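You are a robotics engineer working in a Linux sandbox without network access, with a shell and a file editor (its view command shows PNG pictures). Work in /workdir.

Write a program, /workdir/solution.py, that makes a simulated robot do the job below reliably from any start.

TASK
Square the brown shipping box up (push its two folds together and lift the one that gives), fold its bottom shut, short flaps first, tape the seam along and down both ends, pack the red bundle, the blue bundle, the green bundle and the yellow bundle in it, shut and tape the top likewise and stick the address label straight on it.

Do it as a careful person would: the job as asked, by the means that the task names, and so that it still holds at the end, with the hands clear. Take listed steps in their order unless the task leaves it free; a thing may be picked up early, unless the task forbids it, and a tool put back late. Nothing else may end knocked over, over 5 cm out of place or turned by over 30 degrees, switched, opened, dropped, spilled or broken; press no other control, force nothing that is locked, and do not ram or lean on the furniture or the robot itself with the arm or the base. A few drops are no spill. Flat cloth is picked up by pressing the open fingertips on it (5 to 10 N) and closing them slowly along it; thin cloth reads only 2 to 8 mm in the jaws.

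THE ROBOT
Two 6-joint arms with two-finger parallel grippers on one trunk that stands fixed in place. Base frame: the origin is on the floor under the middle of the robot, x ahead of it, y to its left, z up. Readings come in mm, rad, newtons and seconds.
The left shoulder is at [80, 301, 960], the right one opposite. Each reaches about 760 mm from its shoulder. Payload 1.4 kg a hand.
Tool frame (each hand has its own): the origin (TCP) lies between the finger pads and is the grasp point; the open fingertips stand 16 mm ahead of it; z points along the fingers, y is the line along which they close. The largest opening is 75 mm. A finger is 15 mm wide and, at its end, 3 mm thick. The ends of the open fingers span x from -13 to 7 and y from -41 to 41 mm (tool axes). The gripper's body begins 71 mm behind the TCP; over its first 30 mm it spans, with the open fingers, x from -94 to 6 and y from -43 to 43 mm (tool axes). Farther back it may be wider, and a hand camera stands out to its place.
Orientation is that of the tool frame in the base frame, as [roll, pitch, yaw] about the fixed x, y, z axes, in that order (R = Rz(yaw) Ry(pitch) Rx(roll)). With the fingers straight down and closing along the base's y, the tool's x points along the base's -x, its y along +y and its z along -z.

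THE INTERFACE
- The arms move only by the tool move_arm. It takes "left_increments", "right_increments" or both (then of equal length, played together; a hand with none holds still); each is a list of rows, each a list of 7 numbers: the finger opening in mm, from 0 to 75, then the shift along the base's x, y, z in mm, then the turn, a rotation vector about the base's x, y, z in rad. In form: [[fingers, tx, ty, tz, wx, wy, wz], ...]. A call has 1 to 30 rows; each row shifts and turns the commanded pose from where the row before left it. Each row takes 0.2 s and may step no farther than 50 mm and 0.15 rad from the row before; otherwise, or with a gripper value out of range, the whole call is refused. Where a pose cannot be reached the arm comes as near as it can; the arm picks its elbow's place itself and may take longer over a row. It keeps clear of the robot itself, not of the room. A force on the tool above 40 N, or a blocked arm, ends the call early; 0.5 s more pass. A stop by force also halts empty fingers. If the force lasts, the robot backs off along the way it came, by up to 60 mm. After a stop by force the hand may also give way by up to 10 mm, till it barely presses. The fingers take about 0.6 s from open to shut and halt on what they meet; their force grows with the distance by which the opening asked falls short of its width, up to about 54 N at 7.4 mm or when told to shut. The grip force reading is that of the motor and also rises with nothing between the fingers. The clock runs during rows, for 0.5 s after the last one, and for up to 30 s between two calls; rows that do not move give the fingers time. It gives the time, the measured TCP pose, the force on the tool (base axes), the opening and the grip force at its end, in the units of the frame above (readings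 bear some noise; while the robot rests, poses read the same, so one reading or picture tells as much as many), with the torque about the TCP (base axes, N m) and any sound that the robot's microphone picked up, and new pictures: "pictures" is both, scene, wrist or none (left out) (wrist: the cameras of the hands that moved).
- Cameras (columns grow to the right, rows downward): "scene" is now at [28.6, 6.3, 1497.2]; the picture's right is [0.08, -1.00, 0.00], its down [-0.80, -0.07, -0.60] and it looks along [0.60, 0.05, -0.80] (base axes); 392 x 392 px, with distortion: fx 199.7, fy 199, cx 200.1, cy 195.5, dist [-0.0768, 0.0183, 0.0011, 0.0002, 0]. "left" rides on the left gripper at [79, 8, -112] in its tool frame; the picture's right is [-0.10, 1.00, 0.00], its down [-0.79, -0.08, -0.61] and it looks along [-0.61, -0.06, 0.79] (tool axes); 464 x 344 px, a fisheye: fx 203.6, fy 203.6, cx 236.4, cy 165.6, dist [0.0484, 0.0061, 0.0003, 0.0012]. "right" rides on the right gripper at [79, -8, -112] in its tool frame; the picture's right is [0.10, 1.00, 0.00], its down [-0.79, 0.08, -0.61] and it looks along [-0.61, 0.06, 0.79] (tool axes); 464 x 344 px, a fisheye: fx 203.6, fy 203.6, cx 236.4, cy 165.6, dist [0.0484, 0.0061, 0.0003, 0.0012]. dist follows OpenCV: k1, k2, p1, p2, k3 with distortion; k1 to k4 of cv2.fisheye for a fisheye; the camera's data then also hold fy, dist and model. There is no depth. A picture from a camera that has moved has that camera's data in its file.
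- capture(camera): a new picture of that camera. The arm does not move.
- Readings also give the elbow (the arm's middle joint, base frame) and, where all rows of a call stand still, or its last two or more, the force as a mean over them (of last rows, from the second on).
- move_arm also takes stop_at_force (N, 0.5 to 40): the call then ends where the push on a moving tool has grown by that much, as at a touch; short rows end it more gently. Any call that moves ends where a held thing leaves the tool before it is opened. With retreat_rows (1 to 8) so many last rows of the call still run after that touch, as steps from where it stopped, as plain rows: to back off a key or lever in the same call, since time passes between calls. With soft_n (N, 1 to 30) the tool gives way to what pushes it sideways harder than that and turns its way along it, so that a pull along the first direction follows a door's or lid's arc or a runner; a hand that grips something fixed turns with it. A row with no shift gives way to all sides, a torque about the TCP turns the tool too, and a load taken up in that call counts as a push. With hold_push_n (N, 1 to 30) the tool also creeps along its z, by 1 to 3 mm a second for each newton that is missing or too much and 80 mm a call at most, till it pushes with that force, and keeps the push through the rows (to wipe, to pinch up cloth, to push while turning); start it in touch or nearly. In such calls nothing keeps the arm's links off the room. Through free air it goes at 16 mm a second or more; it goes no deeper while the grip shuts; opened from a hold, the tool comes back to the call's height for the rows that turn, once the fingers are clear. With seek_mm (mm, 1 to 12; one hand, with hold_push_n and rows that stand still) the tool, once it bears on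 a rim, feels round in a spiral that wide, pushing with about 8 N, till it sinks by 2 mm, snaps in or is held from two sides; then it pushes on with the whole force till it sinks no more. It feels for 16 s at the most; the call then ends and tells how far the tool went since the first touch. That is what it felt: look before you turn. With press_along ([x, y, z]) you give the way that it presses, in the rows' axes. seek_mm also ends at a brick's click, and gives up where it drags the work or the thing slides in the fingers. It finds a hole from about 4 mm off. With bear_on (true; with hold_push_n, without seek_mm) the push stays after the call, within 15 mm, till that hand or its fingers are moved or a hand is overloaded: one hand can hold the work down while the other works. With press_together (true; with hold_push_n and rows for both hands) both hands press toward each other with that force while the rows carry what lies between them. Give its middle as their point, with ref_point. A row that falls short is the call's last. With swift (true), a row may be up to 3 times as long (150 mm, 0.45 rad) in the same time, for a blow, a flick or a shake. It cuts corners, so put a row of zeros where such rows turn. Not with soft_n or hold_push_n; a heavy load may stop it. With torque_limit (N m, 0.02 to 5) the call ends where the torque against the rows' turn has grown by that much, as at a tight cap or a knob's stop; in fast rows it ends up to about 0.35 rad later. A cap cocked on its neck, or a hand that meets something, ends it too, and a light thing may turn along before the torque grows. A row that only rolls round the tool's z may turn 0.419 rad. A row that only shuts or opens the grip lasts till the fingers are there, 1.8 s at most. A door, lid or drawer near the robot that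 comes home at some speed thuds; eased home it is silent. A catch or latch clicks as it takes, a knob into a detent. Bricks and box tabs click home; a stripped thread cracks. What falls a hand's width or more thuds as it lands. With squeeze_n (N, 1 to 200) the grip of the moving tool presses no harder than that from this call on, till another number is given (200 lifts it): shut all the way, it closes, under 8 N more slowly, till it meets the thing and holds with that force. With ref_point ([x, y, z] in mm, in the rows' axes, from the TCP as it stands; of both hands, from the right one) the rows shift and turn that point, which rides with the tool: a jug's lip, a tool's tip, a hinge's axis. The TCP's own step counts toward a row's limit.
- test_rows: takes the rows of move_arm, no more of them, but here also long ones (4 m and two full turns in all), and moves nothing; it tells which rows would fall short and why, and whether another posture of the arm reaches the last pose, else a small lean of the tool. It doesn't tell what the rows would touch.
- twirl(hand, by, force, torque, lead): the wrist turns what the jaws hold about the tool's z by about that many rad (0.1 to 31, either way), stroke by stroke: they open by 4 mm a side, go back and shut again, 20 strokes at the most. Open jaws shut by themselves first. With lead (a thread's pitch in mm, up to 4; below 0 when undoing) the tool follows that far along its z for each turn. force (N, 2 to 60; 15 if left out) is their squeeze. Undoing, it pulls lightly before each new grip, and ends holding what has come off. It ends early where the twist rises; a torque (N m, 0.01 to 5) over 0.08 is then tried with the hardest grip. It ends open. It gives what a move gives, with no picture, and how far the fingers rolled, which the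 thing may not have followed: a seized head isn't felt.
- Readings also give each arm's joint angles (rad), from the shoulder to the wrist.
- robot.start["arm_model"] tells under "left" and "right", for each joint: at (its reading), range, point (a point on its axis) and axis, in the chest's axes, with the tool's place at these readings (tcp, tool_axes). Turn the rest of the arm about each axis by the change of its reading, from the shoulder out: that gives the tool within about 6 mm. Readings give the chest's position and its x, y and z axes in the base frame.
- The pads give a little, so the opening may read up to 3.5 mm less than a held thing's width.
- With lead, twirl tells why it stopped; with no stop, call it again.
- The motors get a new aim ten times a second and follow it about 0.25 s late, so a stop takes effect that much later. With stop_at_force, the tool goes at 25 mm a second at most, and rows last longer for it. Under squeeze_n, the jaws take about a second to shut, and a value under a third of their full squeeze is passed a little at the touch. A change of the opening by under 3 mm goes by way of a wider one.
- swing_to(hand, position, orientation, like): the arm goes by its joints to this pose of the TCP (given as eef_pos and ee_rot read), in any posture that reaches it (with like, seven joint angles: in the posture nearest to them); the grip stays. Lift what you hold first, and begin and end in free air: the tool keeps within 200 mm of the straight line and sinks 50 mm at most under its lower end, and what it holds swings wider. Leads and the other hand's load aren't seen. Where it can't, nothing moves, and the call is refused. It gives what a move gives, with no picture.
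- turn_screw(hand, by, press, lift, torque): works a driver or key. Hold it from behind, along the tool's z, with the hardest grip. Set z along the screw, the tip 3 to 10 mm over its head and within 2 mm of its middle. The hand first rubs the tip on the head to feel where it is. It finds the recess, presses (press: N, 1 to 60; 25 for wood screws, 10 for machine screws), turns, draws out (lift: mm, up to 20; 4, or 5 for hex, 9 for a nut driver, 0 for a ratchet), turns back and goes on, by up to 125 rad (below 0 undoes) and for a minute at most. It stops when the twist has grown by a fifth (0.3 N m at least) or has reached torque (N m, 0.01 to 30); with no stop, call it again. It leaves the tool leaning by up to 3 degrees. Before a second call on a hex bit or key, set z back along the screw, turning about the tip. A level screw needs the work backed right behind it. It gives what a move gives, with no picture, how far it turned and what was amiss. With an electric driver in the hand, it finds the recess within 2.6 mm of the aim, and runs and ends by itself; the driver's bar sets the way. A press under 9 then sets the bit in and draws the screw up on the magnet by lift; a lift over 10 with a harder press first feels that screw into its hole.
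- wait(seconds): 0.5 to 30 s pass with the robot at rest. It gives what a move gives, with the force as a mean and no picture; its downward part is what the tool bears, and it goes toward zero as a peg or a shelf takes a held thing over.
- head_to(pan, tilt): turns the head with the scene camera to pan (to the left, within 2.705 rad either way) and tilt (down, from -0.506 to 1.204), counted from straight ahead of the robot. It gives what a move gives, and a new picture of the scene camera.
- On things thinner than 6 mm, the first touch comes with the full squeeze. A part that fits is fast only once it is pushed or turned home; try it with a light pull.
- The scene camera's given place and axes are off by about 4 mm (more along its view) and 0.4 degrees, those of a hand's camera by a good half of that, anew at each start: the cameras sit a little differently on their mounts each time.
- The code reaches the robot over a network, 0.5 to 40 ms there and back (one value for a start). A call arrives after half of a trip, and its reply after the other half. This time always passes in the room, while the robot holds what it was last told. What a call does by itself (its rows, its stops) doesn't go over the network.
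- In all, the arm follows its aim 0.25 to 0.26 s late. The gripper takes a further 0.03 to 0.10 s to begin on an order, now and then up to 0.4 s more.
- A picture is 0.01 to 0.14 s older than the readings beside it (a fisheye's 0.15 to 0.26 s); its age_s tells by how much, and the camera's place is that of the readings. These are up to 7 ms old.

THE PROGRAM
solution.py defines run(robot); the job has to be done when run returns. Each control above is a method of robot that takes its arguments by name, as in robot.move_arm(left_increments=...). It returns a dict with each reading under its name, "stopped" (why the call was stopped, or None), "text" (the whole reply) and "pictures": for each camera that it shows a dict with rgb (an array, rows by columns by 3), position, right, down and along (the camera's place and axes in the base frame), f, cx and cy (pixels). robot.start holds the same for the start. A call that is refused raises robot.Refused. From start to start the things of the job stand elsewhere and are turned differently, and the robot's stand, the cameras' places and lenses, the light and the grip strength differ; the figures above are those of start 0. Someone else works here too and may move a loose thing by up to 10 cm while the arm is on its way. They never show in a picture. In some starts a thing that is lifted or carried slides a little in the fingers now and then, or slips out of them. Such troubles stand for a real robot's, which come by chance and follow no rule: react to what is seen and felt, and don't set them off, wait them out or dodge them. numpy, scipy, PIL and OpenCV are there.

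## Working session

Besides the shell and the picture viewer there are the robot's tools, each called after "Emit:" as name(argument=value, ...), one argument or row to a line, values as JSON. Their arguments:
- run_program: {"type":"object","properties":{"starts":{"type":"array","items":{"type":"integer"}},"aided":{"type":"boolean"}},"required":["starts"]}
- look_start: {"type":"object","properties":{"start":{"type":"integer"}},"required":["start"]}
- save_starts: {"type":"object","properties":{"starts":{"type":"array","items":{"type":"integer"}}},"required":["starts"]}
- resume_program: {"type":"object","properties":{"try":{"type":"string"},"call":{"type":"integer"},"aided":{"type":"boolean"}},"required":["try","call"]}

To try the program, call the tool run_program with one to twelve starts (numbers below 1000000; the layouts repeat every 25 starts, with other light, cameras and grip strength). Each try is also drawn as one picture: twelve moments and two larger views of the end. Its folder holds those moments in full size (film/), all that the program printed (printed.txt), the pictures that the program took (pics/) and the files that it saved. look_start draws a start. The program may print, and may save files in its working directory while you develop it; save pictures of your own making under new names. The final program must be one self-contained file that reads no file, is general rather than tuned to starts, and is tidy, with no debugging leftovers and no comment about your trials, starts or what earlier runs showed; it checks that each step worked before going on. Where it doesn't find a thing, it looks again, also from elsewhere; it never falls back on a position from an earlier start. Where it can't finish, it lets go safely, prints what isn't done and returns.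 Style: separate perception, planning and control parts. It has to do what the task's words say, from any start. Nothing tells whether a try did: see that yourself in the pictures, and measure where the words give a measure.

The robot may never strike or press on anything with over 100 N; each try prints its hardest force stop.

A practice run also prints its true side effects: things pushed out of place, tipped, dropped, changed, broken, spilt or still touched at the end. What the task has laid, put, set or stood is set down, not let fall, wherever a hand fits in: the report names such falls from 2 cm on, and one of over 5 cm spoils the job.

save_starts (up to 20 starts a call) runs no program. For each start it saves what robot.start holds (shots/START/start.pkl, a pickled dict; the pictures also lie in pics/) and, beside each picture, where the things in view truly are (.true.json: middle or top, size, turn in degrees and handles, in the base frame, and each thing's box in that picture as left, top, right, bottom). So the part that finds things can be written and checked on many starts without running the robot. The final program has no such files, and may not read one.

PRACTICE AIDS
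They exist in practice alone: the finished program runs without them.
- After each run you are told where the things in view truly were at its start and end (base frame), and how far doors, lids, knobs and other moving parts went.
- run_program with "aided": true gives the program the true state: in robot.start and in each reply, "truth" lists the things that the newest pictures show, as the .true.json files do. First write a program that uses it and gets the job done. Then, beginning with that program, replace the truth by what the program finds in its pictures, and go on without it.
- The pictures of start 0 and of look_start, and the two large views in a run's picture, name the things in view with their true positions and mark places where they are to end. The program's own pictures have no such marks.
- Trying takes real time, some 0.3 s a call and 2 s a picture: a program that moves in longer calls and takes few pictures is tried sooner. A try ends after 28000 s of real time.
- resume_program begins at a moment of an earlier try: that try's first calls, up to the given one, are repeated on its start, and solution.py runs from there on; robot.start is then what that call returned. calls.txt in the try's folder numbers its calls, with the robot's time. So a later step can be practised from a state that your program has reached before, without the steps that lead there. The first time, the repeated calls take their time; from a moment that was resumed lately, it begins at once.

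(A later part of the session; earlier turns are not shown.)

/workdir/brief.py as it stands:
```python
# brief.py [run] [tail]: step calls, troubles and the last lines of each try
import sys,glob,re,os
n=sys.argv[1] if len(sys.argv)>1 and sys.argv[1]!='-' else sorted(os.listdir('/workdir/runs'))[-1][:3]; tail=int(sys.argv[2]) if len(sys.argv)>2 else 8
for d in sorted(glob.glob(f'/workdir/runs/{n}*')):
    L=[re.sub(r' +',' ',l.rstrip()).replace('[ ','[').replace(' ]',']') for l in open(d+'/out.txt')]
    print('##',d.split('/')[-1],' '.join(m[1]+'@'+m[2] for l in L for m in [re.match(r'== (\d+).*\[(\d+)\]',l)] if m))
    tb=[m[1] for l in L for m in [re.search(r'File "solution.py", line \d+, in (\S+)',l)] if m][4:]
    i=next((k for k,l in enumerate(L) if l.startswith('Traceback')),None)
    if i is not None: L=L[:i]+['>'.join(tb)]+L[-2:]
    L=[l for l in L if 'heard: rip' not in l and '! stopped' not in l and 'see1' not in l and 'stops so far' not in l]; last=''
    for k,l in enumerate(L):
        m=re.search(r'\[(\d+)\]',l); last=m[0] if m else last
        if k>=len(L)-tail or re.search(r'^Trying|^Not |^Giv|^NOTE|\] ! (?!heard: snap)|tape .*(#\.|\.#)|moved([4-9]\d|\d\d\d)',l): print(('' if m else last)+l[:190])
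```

```bash
cd /workdir && python3 brief.py 049 40 2>&1 | cut -c1-220 | tail -90; cat trace.py; cat show.py; cat exp/j.py; cat exp/harness.py
```

```text
## 049_start10 0@0 1@24 2@79 3@99 4@113 5@137 6@148
== 0 looking the table over [0] t=0
== 1 making room [24] t=38
[32] see2 gun [446 -237] -3 moved1 err[-5 2 -2]
[52] see2 red [498 344] 1 moved7 err[8 0 1]
== 2 squaring the box up [79] t=113
[91] shear 41 lw43 tilt0
[98] shear 88 lw89 tilt0
[99] t=152.4 2: kbf=0 ktf=0 kw=91 box[452.0, 89.0, 742.0] yaw-88.0 tilt0 lbf=0 ltf=0 lw=89 rbf=-0 rtf=-0 rw=89
== 3 standing the box bottom up [99] t=152
[113] t=176.2 3: kbf=0 kw=94 box[341.0, 15.0, 876.0] yaw-78.0 tilt90 fbf=0 lbf=0 ltf=0 lw=86 rbf=-0 rtf=-0 rw=86
== 4 folding the bottom's short flaps [113] t=176
[137] t=220.2 4: kbf=31 kw=92 box[394.0, -46.0, 876.0] yaw-24.0 tilt90 fbf=-1 ftf=1 lbf=89 ltf=0 lw=88 rbf=90 rw=88
== 5 folding the bottom's long flaps [137] t=220
[148] t=239.0 5: kbf=52 ktf=2 kw=92 box[410.0, -40.0, 876.0] yaw-22.0 tilt90 fbf=52 ftf=1 lbf=90 ltf=0 lw=88 rbf=90 rw=88
== 6 taping the bottom [148] t=239
[151] tape ..........................
[156] see2 gun [587 -313] -86 moved2 err[-2 4 0]
[156]Trying again: the tape doesn't take hold on the box's end.
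[196] tape ..........................
[201] see2 gun [588 -271] -81 moved1 err[-3 3 0]
 [226] STOP stopped in row 17 (right hand): the arm was blocked; the commanded pose is now the measured one
 [227] STOP stopped in row 8 (right hand): the arm was blocked; the commanded pose is now the measured one
[227]tape>start_strip>roll>move>play
[227]<run_path>.Trouble: the robot stopped a move (stopped in row 8 (right hand): the arm was blocked; the commanded pose is now the measured one)
[227]END call 227 real 440 cpu 32
## 049_start7 0@0 1@25 2@76 3@98 4@113 5@136 6@145 7@197 8@235 9@278 10@302 11@327 12@353 13@389 14@411
[98] t=152.4 2: kbf=0 ktf=0 kw=91 box[442.0, 71.0, 742.0] yaw-91.0 tilt0 lbf=0 ltf=0 lw=89 rbf=-0 rtf=-0 rw=89
== 3 standing the box bottom up [98] t=152
[113] t=176.8 3: kbf=0 kw=98 box[334.0, 12.0, 876.0] yaw-75.0 tilt90 fbf=0 lbf=0 ltf=0 lw=82 rbf=-0 rtf=-0 rw=82
== 4 folding the bottom's short flaps [113] t=177
[136] t=219.9 4: kbf=31 kw=92 box[402.0, -48.0, 876.0] yaw-24.0 tilt90 fbf=-1 ftf=1 lbf=89 ltf=0 lw=88 rbf=88 rw=88
== 5 folding the bottom's long flaps [136] t=220
[145] t=237.8 5: kbf=51 ktf=1 kw=92 box[413.0, -49.0, 876.0] yaw-22.0 tilt90 fbf=51 ftf=2 lbf=90 lw=88 rbf=90 rw=88
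== 6 taping the bottom [145] t=238
[148] tape ..........................
[153] see2 gun [542 -329] -117 moved3 err[-6 4 -2]
 [184] ! heard: snap
[196] tape ##########################
[197] t=350.8 6: box[413.0, -48.0, 876.0] yaw-22.0 tilt90
== 7 turning the box over [197] t=351
[235] t=416.0 7: kbf=90 ktf=1 kw=92 box[440.0, -63.0, 792.0] yaw-178.0 tilt90 fbf=90 ftf=-0 lbf=90 ltf=0 lw=88 rtf=1
== 8 packing the red bundle [235] t=416
[242] see2 box [435 27] 3 moved10 err[2 3 1] kb90 fb90 rb90 tilt90
[260] see2 red [416 631] 13 moved3 err[-2 5 -1]
[278] t=474.0 8: kbf=90 ktf=1 kw=92 box[394.0, 5.0, 792.0] yaw153.0 tilt90 ftf=-0 lbf=90 ltf=0 lw=88 rtf=-1 rw=88
== 9 packing the blue bundle [278] t=474
[284] see2 blue [353 520] -2 moved5 err[-1 5 -1]
[302] t=505.3 9: ktf=1 kw=92 box[394.0, 5.0, 792.0] yaw153.0 tilt90 fbf=90 ftf=-0 lbf=90 ltf=0 lw=88 rtf=-1 rw=88
== 10 packing the green bundle [302] t=505
[308] see2 green [551 412] -34 moved6 err[-2 3 -1]
[327] t=537.5 10: kbf=90 ktf=1 kw=92 box[395.0, 4.0, 792.0] yaw153.0 tilt90 ftf=-0 lbf=90 ltf=0 lw=88 rtf=-1 rw=88
== 11 packing the yellow bundle [327] t=538
[333] see2 yellow [562 545] 151 moved5 err[-6 5 -1]
[353] t=570.9 11: ktf=1 kw=92 box[398.0, 3.0, 792.0] yaw154.0 tilt90 fbf=90 ftf=-0 lbf=90 ltf=0 lw=88 rtf=-1 rw=88
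== 12 folding the top's short flaps [353] t=571
[389] t=630.1 12: kbf=90 ktf=30 kw=92 box[404.0, -55.0, 792.0] yaw155.0 tilt90 ftf=-1 ltf=82 lw=88 rbf=90 rtf=89 rw=88
== 13 folding the top's long flaps [389] t=630
[389]Trying again: a long flap jams.
[411] t=675.7 13: kbf=90 ktf=44 kw=92 box[426.0, -13.0, 792.0] yaw141.0 tilt90 fbf=90 ftf=6 ltf=85 rbf=90 rtf=88 rw=88
== 14 taping the top [411] t=676
[414] tape .........................#
[414]Trying again: the jaws shut to 0 mm on the flap.
[427] tape ..............#...........
[427]tape>bring_box>swing
[427]<run_path>.Trouble: the jaws shut to 0 mm on the flap
[427]END call 436 real 803 cpu 48
# trace.py RUN A B : hand poses, errors and forces per call
exec(open('/workdir/dev.py').read())
L=pickle.load(open(rundir(sys.argv[1])+'/log.pkl','rb')); A=arms(); I=lambda v:'('+' '.join('%.0f'%x for x in v)+')'
for r in L:
    if int(sys.argv[2])<=r['n']<=int(sys.argv[3]) and r['call'] in('move_arm','wait') and r.get('state'):
        st=pickle.loads(r['state']); o=[]
        for a in A:
            if a.name+'_increments' in r['kw'] or r['call']=='wait':
                a.__dict__.update({k:v for k,v in st[a.name].items() if k!='held'}); a.read(r)
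                o.append(f"{a.name[0]}{I(a.pose[:3,3])} e{I((a.pose-a.goal)[:3,3])} r{I(rotvec(a.pose[:3,:3]@a.goal[:3,:3].T)*57.3)} P{I(a.pushing)} F{I(a.force)} w{a.width:.0f}"+(f' q{I(np.degrees(a.q))}' if len(sys.argv)>4 else ''))
        print(r['n'],f"t{r['time']:.0f}",*o,r.get('heard') or '')
# usage: show.py [run] [cols] [scale] [call numbers...]  -> tmp/a.png, montage of tagged pictures
exec(open('/workdir/dev.py').read())
a=sys.argv[1:]+['']*3; L=load(a[0] if a[0] not in('','-') else None); sel=[int(x) for x in a[3:] if x]; ims=[]
for r in L:
    if (r['n'] in sel) if sel else 'tag' in r:
        for c,p in r['pictures'].items():
            if c=='scene':
                v=View(p); u=v.project(vec(450,0,850)); k=p['f']*.58
                im=cv2.warpAffine(p['rgb'],np.float32([[k/232,0,u[0]-k],[0,k/232,u[1]-k*172/232]]),(464,344),flags=cv2.INTER_CUBIC|cv2.WARP_INVERSE_MAP)
            else: im=p['rgb'][::-1,::-1].copy()
            cv2.putText(im,f"{r['n']} {r.get('tag','')}",(4,14),0,.5,(255,255,0)); ims.append(im)
save('a',grid(ims,int(a[1] or 3)),float(a[2] or 1))
_sh=Eyes.shear
def _s(e,*a):
    r=_sh(e,*a); print(f'[{PROXY.n}] shear {r:.0f}',angles()); return r
Eyes.shear=_s
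def main(P):
    jobrun(P,FIRST,LAST,after=lambda job,k:k>1 and snap(str(k)))
_tp=Eyes.tape
def _t(e,*a):
    r=_tp(e,*a); print(f'[{PROXY.n}] tape',''.join('.#'[int(x)] for x in r)); return r
Eyes.tape=_t

# ---- development harness (never part of the final program) ----
import pickle, sys, traceback, base64, time as _time
np.set_printoptions(precision=1, suppress=True, linewidth=170)
class Proxy:
    def __init__(s,robot):
        s._r=robot; s.start=dict(robot.start); s.start.setdefault('arm_model',MODEL); s.Refused=robot.Refused; s.log=[]; s.truth={}; s.n=N0; s.rig=None; s.job=None; s._keep(robot.start,'start',{})
    def _keep(s,r,name,kw):
        s.seen={}
        for t in r.get('truth',[]) or []: s.seen[t['name'].replace('brown shipping box','').strip() or 'box']=t
        s.truth.update(s.seen); s.log.append(dict(r,call=name,kw=kw,n=s.n,real=_time.time()))
    def state(s):
        if s.rig is None: return None
        st={h:{k:v for k,v in a.__dict__.items() if k!='chain'} for h,a in s.rig.arms.items()}; st['head']=s.rig.head_mount; st['scene']=s.rig.scene.__dict__
        if s.job is not None: st['eyes']={k:v for k,v in s.job.eyes.__dict__.items() if k not in('rig','scene')}
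        st['job']={k:v for k,v in s.job.__dict__.items() if k not in('rig','left','right','robot','scene','eyes','plan','arms')} if s.job is not None else {}
        return pickle.dumps(_plain(st))
    def mark(s):
        if 'state' not in s.log[-1]: s.log[-1]['state']=s.state()
    def __getattr__(s,name):
        f=getattr(s._r,name)
        def g(**kw):
            s.mark(); s.n+=1
            r=f(**kw); s._keep(r,name,kw)
            if r.get('stopped'): print(f'  [{s.n}] STOP',r['stopped'])
            for l in r['text'].split('\n'):
                if not l.startswith(('left_','right_','time','chest','head','left joints allow','right joints allow','pictures','truth','camera')) and l.strip() and name!='capture': print(f'  [{s.n}] !',l[:200])
            return r
        return g
def _plain(x):
    if isinstance(x,dict): return {k:_plain(v) for k,v in x.items()}
    if isinstance(x,(list,tuple)): return type(x)(_plain(v) for v in x)
    if type(x).__name__ in globals() and hasattr(x,'__dict__'): return {'__class':type(x).__name__,**_plain(x.__dict__)}
    return x
def _rich(x):
    if isinstance(x,dict):
        d={k:_rich(v) for k,v in x.items() if k!='__class'}
        if '__class' not in x: return d
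        c=globals()[x['__class']]; o=c.__new__(c); o.__dict__.update(d); return o
    if isinstance(x,(list,tuple)): return type(x)(_rich(v) for v in x)
    return x
CAL={0:dict(left=([-.49,-.55,.11,1.71,-.85,-5.49],[8.5,-3.8,1.5]),right=([.06,-.25,.41,-.21,.59,2.06],[-1,.6,2.5])),
     2:dict(left=([-.47,-.08,-.59,-3.37,-.81,-1.26],[-14.7,0,6.9]),right=([.18,-.34,0,-3.26,1.57,-1.94],[-12.7,3.7,6.2])),
     6:dict(left=([.17,-.42,.82,1.95,.43,-.94],[13.6,.2,3.6]),right=([-.17,-.12,-.74,1.98,-.4,-.58],[7.8,2,2.5]))}
def devrig(P,cal=None,job=None):
    g=job.rig if job else Rig(P,Scene()); P.rig=g; P.job=job
    if cal is not None:
        for h,a in g.arms.items(): a.offsets=np.radians(CAL[cal][h][0]); a.shift=vec(*CAL[cal][h][1])
    if STATE:
        st=_rich(pickle.loads(base64.b64decode(STATE)))
        for h,a in g.arms.items(): a.__dict__.update(st[h])
        g.head_mount=st['head']; g.scene.__dict__.update(st.get('scene',{}))
        if job: job.__dict__.update(st['job']); job.eyes.__dict__.update(st.get('eyes',{}))
    return g
def snap(tag='',*cams):
    P=PROXY; seen={}
    for c in cams or ('scene',):
        P.capture(camera=c); P.log[-1]['tag']=tag; seen.update(P.seen)
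    out=[]
    for k,t in sorted(seen.items()):
        if 'now' in t: out.append(''.join(w[0] for w in k.replace('back','k').split())+'=%.0f'%t['now'])
        elif k=='box': out.append(f"box{t['centre']} yaw{t['yaw']} tilt{t['tilt']}")
    print(f'[{P.n}] t={P.rig.reply["time"]} {tag}:',' '.join(out))
def true_blocks(T=None):
    T=T or PROXY.truth; out={'table':Block(pose((650,0,720)),(900,1500,40))}
    for k,t in T.items():
        if 'bundle' in k or k=='label feeder': out[k]=Block(pose(t['centre'],rz(t['yaw'])),t['size'])
        elif 'flap' in k:
            d=unit(np.subtract(t['centre'],t['pivot'])); out[k]=Block(pose(t['centre'],aim(d,t['axis'])),(164 if k[0] in 'lr' else 234,4,86))
        elif 'wall' in k:
            d=unit(np.subtract(t['centre'],t['pivot'])); out[k]=Block(pose(t['centre'],aim(d,t['axis'])),(101,4,170 if k[0] in 'lr' else 240))
        elif k=='blue tape gun' and t['centre'][2]<775:
            G=pose(t['handles'][0],rz(t['yaw'])); out['roll']=Block(G@pose((129,27,0)),(100,100,58)); out['handle']=Block(G,(122,22,32))
    return out
def near(limit=6):
    for h,a in PROXY.rig.arms.items():
        loc=hand_outline(round(a.width)); pts=apply(a.pose,loc)
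        o=[f'{k}:{d.min():.0f}@{loc[d.argmin()].round()}' for k,b in true_blocks().items() for d in [b.distance(pts)] if d.min()<limit]
        if o: print('   near',h,*o)
def where(tag=''):
    g=PROXY.rig
    print(f'[{PROXY.n}] {tag}',*[f"| {h[0]} {a.pose[:3,3]} e{a.pose[:3,3]-a.goal[:3,3]} r{rotvec(a.pose[:3,:3]@a.goal[:3,:3].T)*57.3} F{a.force} w{a.width}" for h,a in g.arms.items()])
_row=Arm.row
def _marked(a,*q,**k): PROXY.mark(); return _row(a,*q,**k)
Arm.row=_marked
def run(robot):
    global PROXY
    P=PROXY=Proxy(robot); old=sys.stdout; sys.stdout=open('out.txt','w',buffering=1); t0=_time.time()
    try: main(P)
    except BaseException: traceback.print_exc(file=sys.stdout)
    finally:
        P.mark(); print('END call',P.n,'real',round(_time.time()-t0),'cpu',round(_time.process_time()))
        for r in P.log:
            r['pictures']={c:dict(p,rgb=cv2.imencode('.jpg',p['rgb'],[1,96,cv2.IMWRITE_JPEG_SAMPLING_FACTOR,cv2.IMWRITE_JPEG_SAMPLING_FACTOR_444])[1]) for c,p in (r.get('pictures') or {}).items()}
        pickle.dump(P.log,open('log.pkl','wb')); sys.stdout=old
def boxpose():
    T=PROXY.truth; f=vec(*T['box']['centre']); k=vec(*T['back wall']['centre'])
    return (f+k)/2, wrap(T['box']['yaw'],180)
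ROL=vec(235,-30,0)
def gun(c,s,a,h,th):
    u=-s*math.cos(rad(th))-EZ*math.sin(rad(th)); v=-s*math.sin(rad(th))+EZ*math.cos(rad(th))
    return placed(c+s*a+EZ*h,np.column_stack([u,v,np.cross(u,v)]),ROL)
def gunpose(P):
    t=P.truth['blue tape gun']; print('   gun',{k:t[k] for k in('centre','yaw','tilt','handles','foot_top_z')})
def tell(name):
    t=PROXY.seen.get(name) or dict(PROXY.truth[name],stale=1); print('   ',name,*[f'{k}={t[k]}' for k in('centre','size','yaw','tilt','foot_top_z','stale') if k in t])
def true_frame(name):
    T=PROXY.seen
    if name+' bundle' in T: t=T[name+' bundle']; return pose(t['centre'],rz(t['yaw']+180))
    if name=='gun' and 'blue tape gun' in T: t=T['blue tape gun']; return placed(t['centre'],rz(t['yaw']),(87,19,0))
    if name=='feeder' and 'address label' in T: t=T['address label']; return pose(t['centre'],rz(t['yaw']+90))
    if name=='box':
        for a,b in(('box','back wall'),('left wall','right wall')):
            if a in T and b in T: return pose((vec(*T[a]['centre'])+T[b]['centre'])/2,rz(PROXY.truth['box']['yaw']))
def angles():
    return ' '.join(''.join(w[0] for w in k.replace('back','k').split()[:2])+'%.0f'%t['now'] for k,t in sorted(PROXY.seen.items()) if 'now' in t and abs(t['now'])>2 and k not in('back wall','right wall'))+(' tilt%d'%PROXY.seen['box']['tilt'] if 'box' in PROXY.seen else '')
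_find=Eyes.find
def _found(e,name,views,*a,**k):
    b=e.scene.frame(name) if e.scene.knows(name) else None
    ok=_find(e,name,views,*a,**k); T=true_frame(name); s=''
    if ok:
        A=e.scene.frame(name)
        if b is not None and name!='box' and gap(A,b)[0]<3 and len(views)==1: return ok
        s=f'{A[:2,3].round().astype(int)} {bearing(A[:3,0]):.0f}'+('' if b is None else f' moved{gap(A,b)[0]:.0f}')
        if T is not None: s+=f' err{np.r_[(A-T)[:2,3],wrap(bearing(A[:3,0])-bearing(T[:3,0]),90 if name=="box" else 360)].round().astype(int)}'
    if VERBOSE or not ok: print(f'[{PROXY.n}] see{len(views)} {name}',s or 'NOT FOUND',angles() if name=='box' else '')
    return ok
Eyes.find=_found; VERBOSE=False
def jobrun(P,first=0,last=99,after=None):
    global VERBOSE
    job=Job(P); devrig(P,job=job)
    for k,(what,step,*args) in enumerate(job.steps()):
        if first<=k<=last:
            VERBOSE=k>0; print(f'== {k} {what} [{P.n}] t={job.rig.reply["time"]:.0f}'); job.attempt(step,*args,tries=TRIES)
            if after: after(job,k)
    return job
TRIES=2
```

```bash
cd /workdir && python3 trace.py 049_start10 156 186; echo; python3 trace.py 049_start7 153 186; ls runs/049_start10 runs/049_start10/film
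```

```text
157 t251 r(585 -342 810) e(-5 3 -11) r(-0 1 0) P(0 0 0) F(8 0 -0) w55 
158 t251 r(584 -344 810) e(-6 1 -11) r(-0 1 0) P(0 0 0) F(0 0 -3) w55 
159 t252 r(589 -343 819) e(-1 2 -2) r(0 0 0) P(0 0 0) F(1 -0 -1) w55 
160 t254 r(595 -352 774) e(5 0 11) r(-0 -1 -0) P(0 0 0) F(-0 1 1) w55 
161 t254 r(590 -352 765) e(-0 0 2) r(-0 -0 -0) P(0 0 0) F(-2 1 1) w55 
162 t256 r(589 -353 764) e(0 0 2) r(-0 -0 0) P(0 0 0) F(-0 1 3) w22 
163 t258 r(592 -346 821) e(2 -1 -0) r(-0 -0 0) P(0 0 0) F(6 0 -4) w22 
164 t262 r(583 -73 1148) e(1 -1 0) r(-0 -0 -1) P(0 0 0) F(-1 -1 -5) w22 
166 t266 l(371 71 1016) e(0 -1 0) r(0 0 -0) P(0 0 0) F(2 -2 2) w75 
168 t267 l(371 72 1017) e(1 -1 0) r(-0 0 -0) P(0 0 0) F(2 -1 0) w75 
169 t271 l(359 74 937) e(-12 1 -9) r(1 3 -1) P(0 0 -17) F(-1 0 17) w74 
173 t274 r(608 -19 1064) e(-0 -0 -5) r(-0 1 -1) P(0 0 0) F(1 0 -4) w22 
174 t275 r(609 -20 1065) e(0 -1 -4) r(-0 0 -1) P(0 0 0) F(-0 0 -4) w22 
175 t276 r(607 -18 1066) e(-1 1 -4) r(-0 0 -0) P(0 0 0) F(-3 -1 -6) w22 
176 t279 r(584 -7 1071) e(-2 3 2) r(0 1 0) P(-5 2 0) F(7 -2 -4) w22 
177 t282 r(556 14 1128) e(-30 23 9) r(3 7 5) P(-5 2 0) F(3 1 -1) w22 
178 t285 r(596 -13 1078) e(-4 1 9) r(0 -0 1) P(0 0 0) F(0 -0 -4) w22 
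179 t287 r(583 -7 1065) e(-3 3 -4) r(0 1 -0) P(-6 2 0) F(7 -2 -3) w22 
180 t290 r(585 -7 1111) e(-1 2 -8) r(0 1 -0) P(-6 2 0) F(6 -2 -6) w22 
181 t294 r(595 -12 1072) e(-4 3 2) r(0 1 0) P(0 0 0) F(-1 -0 -5) w22 
182 t296 r(583 -5 1062) e(-4 4 -7) r(0 2 -0) P(-7 3 0) F(6 -3 -5) w22 
183 t298 r(583 -6 1110) e(-3 4 -9) r(-0 2 -0) P(-7 3 0) F(5 -2 -5) w22 
184 t302 r(597 -14 1071) e(-2 1 2) r(0 -0 -0) P(0 0 0) F(-1 0 -3) w22 rip, snap
185 t305 l(372 66 949) e(1 -8 3) r(-2 -1 -1) P(0 0 0) F(-2 2 3) w75 r(597 -13 1071) e(-2 1 1) r(0 -0 -0) P(0 0 0) F(-1 0 -5) w22 
186 t306 l(370 69 1010) e(-0 -5 3) r(-1 -0 -0) P(0 0 0) F(1 0 -2) w75 r(601 -67 1094) e(2 1 -3) r(-0 0 -1) P(0 0 0) F(-1 -0 -5) w22 

154 t249 r(529 -354 822) e(1 4 1) r(0 -1 1) P(0 0 0) F(-7 1 0) w55 
155 t250 r(526 -357 822) e(-1 1 1) r(0 -0 -0) P(0 0 0) F(-9 1 -0) w55 
156 t251 r(521 -367 762) e(-3 -2 -1) r(0 1 -1) P(0 0 0) F(1 -0 2) w55 
157 t252 r(522 -367 760) e(-2 -2 -3) r(0 0 -0) P(0 0 0) F(1 0 1) w55 
158 t253 r(524 -366 760) e(-1 -1 -3) r(0 0 0) P(0 0 0) F(1 -0 0) w55 
159 t255 r(522 -366 758) e(-2 -1 -4) r(0 0 0) P(0 0 0) F(-1 0 1) w22 
160 t257 r(529 -357 822) e(1 0 1) r(-0 -0 0) P(0 0 0) F(1 0 -4) w22 
161 t261 r(576 -81 1148) e(-2 -1 0) r(-0 0 -0) P(0 0 0) F(-2 -0 -3) w22 
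163 t265 l(365 62 1015) e(-1 -1 -1) r(-0 0 -0) P(0 0 0) F(3 -2 1) w75 
165 t266 l(365 63 1015) e(-1 -1 -1) r(-0 0 -0) P(0 0 0) F(4 -2 0) w75 
166 t270 l(354 67 934) e(-12 3 -12) r(1 3 -1) P(0 0 -17) F(-1 -0 16) w75 
170 t273 r(607 -26 1060) e(-0 -1 -5) r(-0 1 -0) P(0 0 0) F(4 1 -4) w22 
171 t274 r(607 -26 1061) e(-0 -1 -4) r(-0 0 -0) P(0 0 0) F(0 -1 -5) w22 
172 t276 r(608 -25 1063) e(0 -1 -2) r(0 0 -0) P(0 0 0) F(-0 -1 -6) w22 
173 t278 r(578 -11 1062) e(-7 5 -3) r(0 2 1) P(-5 2 0) F(6 -1 -4) w22 rip
174 t281 r(580 -12 1109) e(-5 4 -5) r(1 2 0) P(-5 2 0) F(2 -3 -7) w22 rip
175 t285 r(477 28 1136) e(-1 2 -4) r(-0 1 0) P(0 0 0) F(2 0 -4) w22 
176 t289 r(422 47 1104) e(-1 -1 -11) r(-1 2 -0) P(0 0 -5) F(1 -0 1) w22 rip, rip
177 t292 l(363 197 984) e(4 1 3) r(-0 -1 1) P(0 0 0) F(-2 -0 -2) w75 
178 t295 l(471 110 971) e(1 3 -3) r(0 0 1) P(0 0 0) F(-6 0 -1) w45 
179 t298 l(467 112 932) e(-2 5 -13) r(1 1 0) P(0 0 -17) F(-0 0 14) w45 
180 t305 r(242 117 1085) e(-3 -2 -8) r(-1 2 -0) P(0 0 -5) F(1 0 -0) w22 rip, rip, rip, rip
181 t309 r(186 142 1061) e(-4 0 -0) r(0 1 0) P(0 0 0) F(-0 -0 -4) w22 
182 t311 r(204 135 1058) e(1 -1 -3) r(0 0 -1) P(5 -2 0) F(-4 2 -5) w22 rip
183 t314 r(200 137 1016) e(-2 0 1) r(1 1 -0) P(0 0 0) F(-0 0 -4) w22 rip
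184 t318 r(153 10 1064) e(-2 0 1) r(1 -0 0) P(0 0 0) F(1 -0 -5) w22 snap
185 t321 l(476 148 1007) e(6 1 2) r(0 -2 0) P(0 0 0) F(-5 -1 -0) w45 
186 t326 l(200 561 999) e(-0 1 -1) r(-0 -0 0) P(0 0 0) F(1 4 2) w45 
runs/049_start10:
calls.txt
film
film.png
log.pkl
out.txt
pics
printed.txt
solution.py

runs/049_start10/film:
00_0s.png
01_48s.png
02_95s.png
03_115s.png
04_176s.png
05_220s.png
06_244s.png
07_266s.png
08_332s.png
09_333s.png
10_356s.png
11_381s.png
```

```bash
cd /workdir && cat dev.py; cat src/c3_eyes.py
```

```text
import sys, pickle, json, glob, os
os.environ['OMP_NUM_THREADS']=os.environ['OPENBLAS_NUM_THREADS']='1'
exec(open('/workdir/src/a_geom.py').read())
np.set_printoptions(precision=2, suppress=True, linewidth=170)
def start(i): return pickle.load(open(f'/workdir/shots/{i}/start.pkl','rb'))
def truth0(i):
    T={}
    for c in ['scene','left','right']:
        for t in json.load(open(f'/workdir/shots/{i}/pics/000_{c}.true.json'))['things']: T[t['name']]=t
    return T
def chains(i=0):
    s=start(i); return {h:Chain(s['arm_model'][h],np.array(s['chest position'])) for h in('left','right')}
def save(name,rgb,f=1):
    if f!=1: rgb=cv2.resize(rgb,None,fx=f,fy=f,interpolation=cv2.INTER_CUBIC)
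    cv2.imwrite(f'/workdir/tmp/{name}.png',np.ascontiguousarray(rgb[...,::-1]) if rgb.ndim==3 else rgb)
def grid(ims,n):
    ims=list(ims); h=max(i.shape[0] for i in ims); w=max(i.shape[1] for i in ims)
    ims=[np.pad(i if i.ndim==3 else np.dstack([i]*3),((0,h-i.shape[0]),(0,w-i.shape[1]),(0,0))) for i in ims]
    while len(ims)%n: ims.append(np.zeros_like(ims[0]))
    return np.vstack([np.hstack(ims[r:r+n]) for r in range(0,len(ims),n)])
def ortho(v,x0,x1,y0,y1,z,res=1.0,step=50):
    X,Y=np.meshgrid(np.arange(x1,x0,-res),np.arange(y1,y0,-res),indexing='ij')
    im=v.sample(np.dstack([X,Y,X*0+z])).copy(); o=im.copy()
    for x in range(int(np.ceil(x0/step))*step,int(x1),step):
        r=int((x1-x)/res); cv2.line(o,(0,r),(im.shape[1],r),(0,255,255))
    for y in range(int(np.ceil(y0/step))*step,int(y1),step):
        c=int((y1-y)/res); cv2.line(o,(c,0),(c,im.shape[0]),(0,255,255))
    im=cv2.addWeighted(im,.8,o,.2,0)
    for x in range(int(np.ceil(x0/step))*step,int(x1),step): cv2.putText(im,str(x),(2,int((x1-x)/res)+4),0,.35,(255,255,0))
    for y in range(int(np.ceil(y0/step))*step,int(y1),step): cv2.putText(im,str(y),(int((y1-y)/res)-14,10),0,.35,(255,255,0))
    return im
for _f in sorted(glob.glob('/workdir/src/*.py'))[1:]: exec(compile(open(_f).read(),_f,'exec'))
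def rundir(name=None): return sorted(glob.glob(f'/workdir/runs/{name or ""}*'))[-1]
def load(name=None):
    L=pickle.load(open(rundir(name)+'/log.pkl','rb'))
    for r in L:
        for p in (r.get('pictures') or {}).values():
            if p['rgb'].ndim<3: p['rgb']=cv2.imdecode(p['rgb'],1)
    return L
def arms(i=0):
    s=start(i); return [Arm(h,s['arm_model'][h],s) for h in HANDS]
def truths(L):
    T={}
    for r in L:
        for t in r.get('truth') or []: T[t['name'].replace('brown shipping box','').strip() or 'box']=t
    return T
def true_places(T):
    P={}
    for k,t in T.items():
        if 'bundle' in k: P[k.split()[0]]=pose(t['centre'],rz(t['yaw']))
        if k=='blue tape gun': P['gun']=placed(t['centre'],rz(t['yaw']),(87,19,0))
        if k=='address label': P['feeder']=pose(t['centre'],rz(t['yaw']+90))
    return P
def true_flat(T):
    t=T['back wall']; d=np.subtract(T['left wall']['centre'],t['pivot']); yaw=bearing(d)
    return Carton(pose(vec(*t['pivot'][:2],740)+rz(yaw)@vec(205,0,0),rz(yaw-90)),Carton.LYING,2.)
class Replay:
    def __init__(s,L): s.start=dict(L[0]); s.start.setdefault('arm_model',start(0)['arm_model']); s.r=None
    def capture(s,camera): return s.r
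def replay(L): return Rig(Replay(L),Scene())
def viewof(g,r,cam): g.robot.r=r; return g.view(cam)
def off(A,B,per=360): return np.r_[(A-B)[:2,3],wrap(bearing(A[:3,0])-bearing(B[:3,0]),per)].round(1)
def layout(i):
    """Scene of saved start i from the truth (table and leaflet from cache)."""
    S=Scene(); f=f'/workdir/tmp/layout{i}.pkl'
    if not os.path.exists(f):
        L=load(f'037_start{i}') if i in(0,1,2,3,5,7,8,9) else [start(i)]
        v=viewof(replay(L),([r for r in L if r.get('tag')=='scene'] or L)[0],'scene'); E=Eyes(S); E.survey(v)
        if len(L)==1: S.places['table']=pose((*{4:(210,50),6:(260,-50),10:(260,50),11:(260,-50),12:(260,-50),13:(260,100),14:(260,100)}[i],TABLE))
        for n in NAMES: E.find(n,[v])
        S.places.update({k:v@pose(R=rz(180*(k in BUNDLES))) for k,v in true_places(truth0(i)).items()}); pickle.dump((S.places,S.box.foot),open(f,'wb'))
    S.places,foot=pickle.load(open(f,'rb')); S.put('box',foot); S.places.setdefault('gun',pose((450,-330,769),rz(8))); return S
RGB=dict(brown=(190,150,100),white=(255,255,255),red=(220,0,0),blue=(0,80,220),green=(0,160,0),yellow=(220,200,0),orange=(230,120,0),dark=(50,50,50))
def topview(S,tag='',k=.3,extra=(),dots=()):
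    im=np.full((int(850*k),int(1400*k),3),90,np.uint8)
    px=lambda p:np.c_[(750-p[:,1])*k,(950-p[:,0])*k].round().astype(np.int32)
    for b in S.blocks()+list(extra):
        h=cv2.convexHull(px(b.corners()))
        if b.colour or b.half[1]>600: cv2.fillConvexPoly(im,h,RGB.get(b.colour,(160,160,160)))
        if b.colour in(None,'brown'): cv2.polylines(im,[h],True,(0,0,0))
    for x in range(200,900,100):
        for y in range(-600,701,100): cv2.circle(im,tuple(px(np.array([[x,y]]))[0]),1 if y else 2,(0,255,255),-1)
    for s in(1,-1):
        for r in(480,640): cv2.circle(im,tuple(px(np.array([[60,300*s]]))[0]),int(r*k),(120,120,200))
    for d in dots:
        for u in px(d): cv2.circle(im,tuple(u),0,(255,0,255),-1)
    cv2.putText(im,str(tag),(4,14),0,.5,(255,255,0)); return im
def culprit(sw,scene):
    pts,rad_=sw.arm.outline(sw.track,sw.width,sw.held); out=[]
    for n,bl in [(n,scene.only(n)) for n in (*scene.places,'box',*scene.packed)]+[('body',BODY)]:
        d=np.min([b.distance(pts[:,3:])-rad_[3:] for b in bl],0); k,j=np.unravel_index(d.argmin(),d.shape); j+=3
        if d.min()<12: out.append(f"{n}:{d.min():.0f}@{k}/"+(f'limb{j}' if j<15 else str(apply(inv(sw.arm.pose_at(sw.track[k])),pts[k,j]).round().astype(int))))
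    ua=np.array([cdist(p[15:],p[:6]).min() for p in pts])-45
    m=np.degrees(np.minimum(sw.track-sw.arm.chain.lo,sw.arm.chain.hi-sw.track)); k,j=np.unravel_index(m.argmin(),m.shape)
    return f'slack j{j+1}:{m.min():.0f}@{k} '+' '.join(out)+(f' self:{ua.min():.0f}@{ua.argmin()}' if ua.min()<12 else '')
# ============================================================================
# Perception: keeping the scene up to date
# ============================================================================
class Eyes:
    """Finds the things in views and notes them in the scene."""
    # where on the table a thing is sought: height of its frame, middle and half size of the region, turns
    REGIONS = {"box": ((260, 0, 0), (400, 520), range(-45, 46, 5)),
               "gun": ((300, -300, 29), (380, 420), range(0, 360, 10)),
               "feeder": ((280, -380, 75), (340, 340), range(-60, 61, 10)),
               **{colour: ((300, 230, 17), (340, 460), range(0, 360, 15)) for colour in BUNDLES}}
    SURE = {"box": 0.7, "gun": 0.45, "feeder": 0.6, **{colour: 0.38 for colour in BUNDLES}}

    def __init__(self, scene):
        self.scene = scene

    def survey(self, view):
        """Find the furniture, in a view that the arms keep out of."""
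        self.scene.places.update(table=find_table(view), leaflet=find_leaflet(view))

    def find(self, name, views):
        """Fit a thing where it is thought to be, else search for it. Gives the sighting, if there is one."""
        scene = self.scene
        parts, others = scene.parts(name), scene.blocks(name, "table")
        middle, half, turns = self.REGIONS[name]
        around, expected = scene.places["table"] @ pose(middle), None
        if scene.knows(name):
            expected = Sighting(views, lambda: parts, scene.frame(name), others)
            if name == "box":
                around, half = scene.frame(name), (380, 380)
        sightings = [expected] if expected else []
        if not (expected and expected.worth > self.SURE[name] + 0.12 and (expected.shown > 0.85 or name == "box")):
            guesses = [place for view in views for place in likely_places(view, parts, around, half, turns, others)]
            sightings += [Sighting(views, lambda: parts, guess, others) for guess in guesses]
        best = max(sightings, key=lambda s: s.worth * (0.5 + 0.5 * s.shown) + 0.05 * (s is expected))
        if best.worth < self.SURE[name] or (best is not expected and best.shown < 0.5):
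            return None
        scene.put(name, best.place)
        return best

    def stance(self, views, guesses):
        """Which of some guessed boxes is there."""
        others = self.scene.blocks("box", "table")
        sightings = [Sighting(views, lambda: box.parts, box.foot, others) for box in guesses]
        best = int(np.argmax([s.worth for s in sightings]))
        self.scene.box = guesses[best].changed(foot=sightings[best].place)
        return best

    @staticmethod
    def grasp(arm, views):
        """The tool's pose in the frame of what it holds, which may have slid between the pads."""
        pads = pose(R=rx(90))
        parts = [part.at(inv(pads)) for part in arm.held]
        sighting = Sighting(views, lambda: parts, arm.pose @ pads)
        seen = arm.grasp @ pads @ inv(sighting.place) @ arm.pose if sighting.worth > 0.4 else arm.grasp
        turned = gap(seen, arm.grasp)[1] > 0.07     # less than that can't be told from noise
        return seen if turned else shifted(arm.grasp, EX * (seen - arm.grasp)[0, 3])

    def packed(self, name, views, place):
        """Whether a bundle shows in the box, near the place."""
        sighting = Sighting(views, lambda: PARTS[name], place)
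        local = inv(self.scene.box.foot) @ sighting.place
        if sighting.worth > 0.25 and (np.abs(local[:2, 3]) < (100, 70)).all():
            self.scene.packed[name] = local
        return name in self.scene.packed

    def tape(self, view):
        """Where tape shows over the seam: at points from the lid's far end to some way down the near wall."""
        box = self.scene.box
        seam = np.vstack([lattice(np.arange(110, -111, -10), [0], [0]), lattice([-box.LENGTH / 2], [0], (-14, -24, -34))])
        points = apply(box.foot @ box.lid, seam[:, None] + np.outer((-6, 6, -65, -50, 50, 65), EY))
        strength = np.abs(chroma(view.sample(points, view.balanced)))
        return strength[:, :2].min(1) > 1.25 * np.median(strength[:, 2:], axis=1)

    @staticmethod
    def label(views, guess):
        """The label's frame, if it shows near the guess."""
        sighting = Sighting(views, lambda: [LABEL], guess)
        return sighting.place if sighting.worth > 0.5 else None

    def shear(self, views, guesses):
        """Fit the box with the angle between its walls left open, from the best of some guessed boxes."""
        def fit(box):
            return Sighting(views, lambda a: box.changed(shear=a).parts, box.foot, others, [box.shear], [4])

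        others = self.scene.blocks("box", "table")
        best = max(map(fit, guesses), key=lambda s: s.worth)
        self.scene.box = guesses[0].changed(foot=best.place, shear=best.unknowns[0])
        return self.scene.box.shear
```

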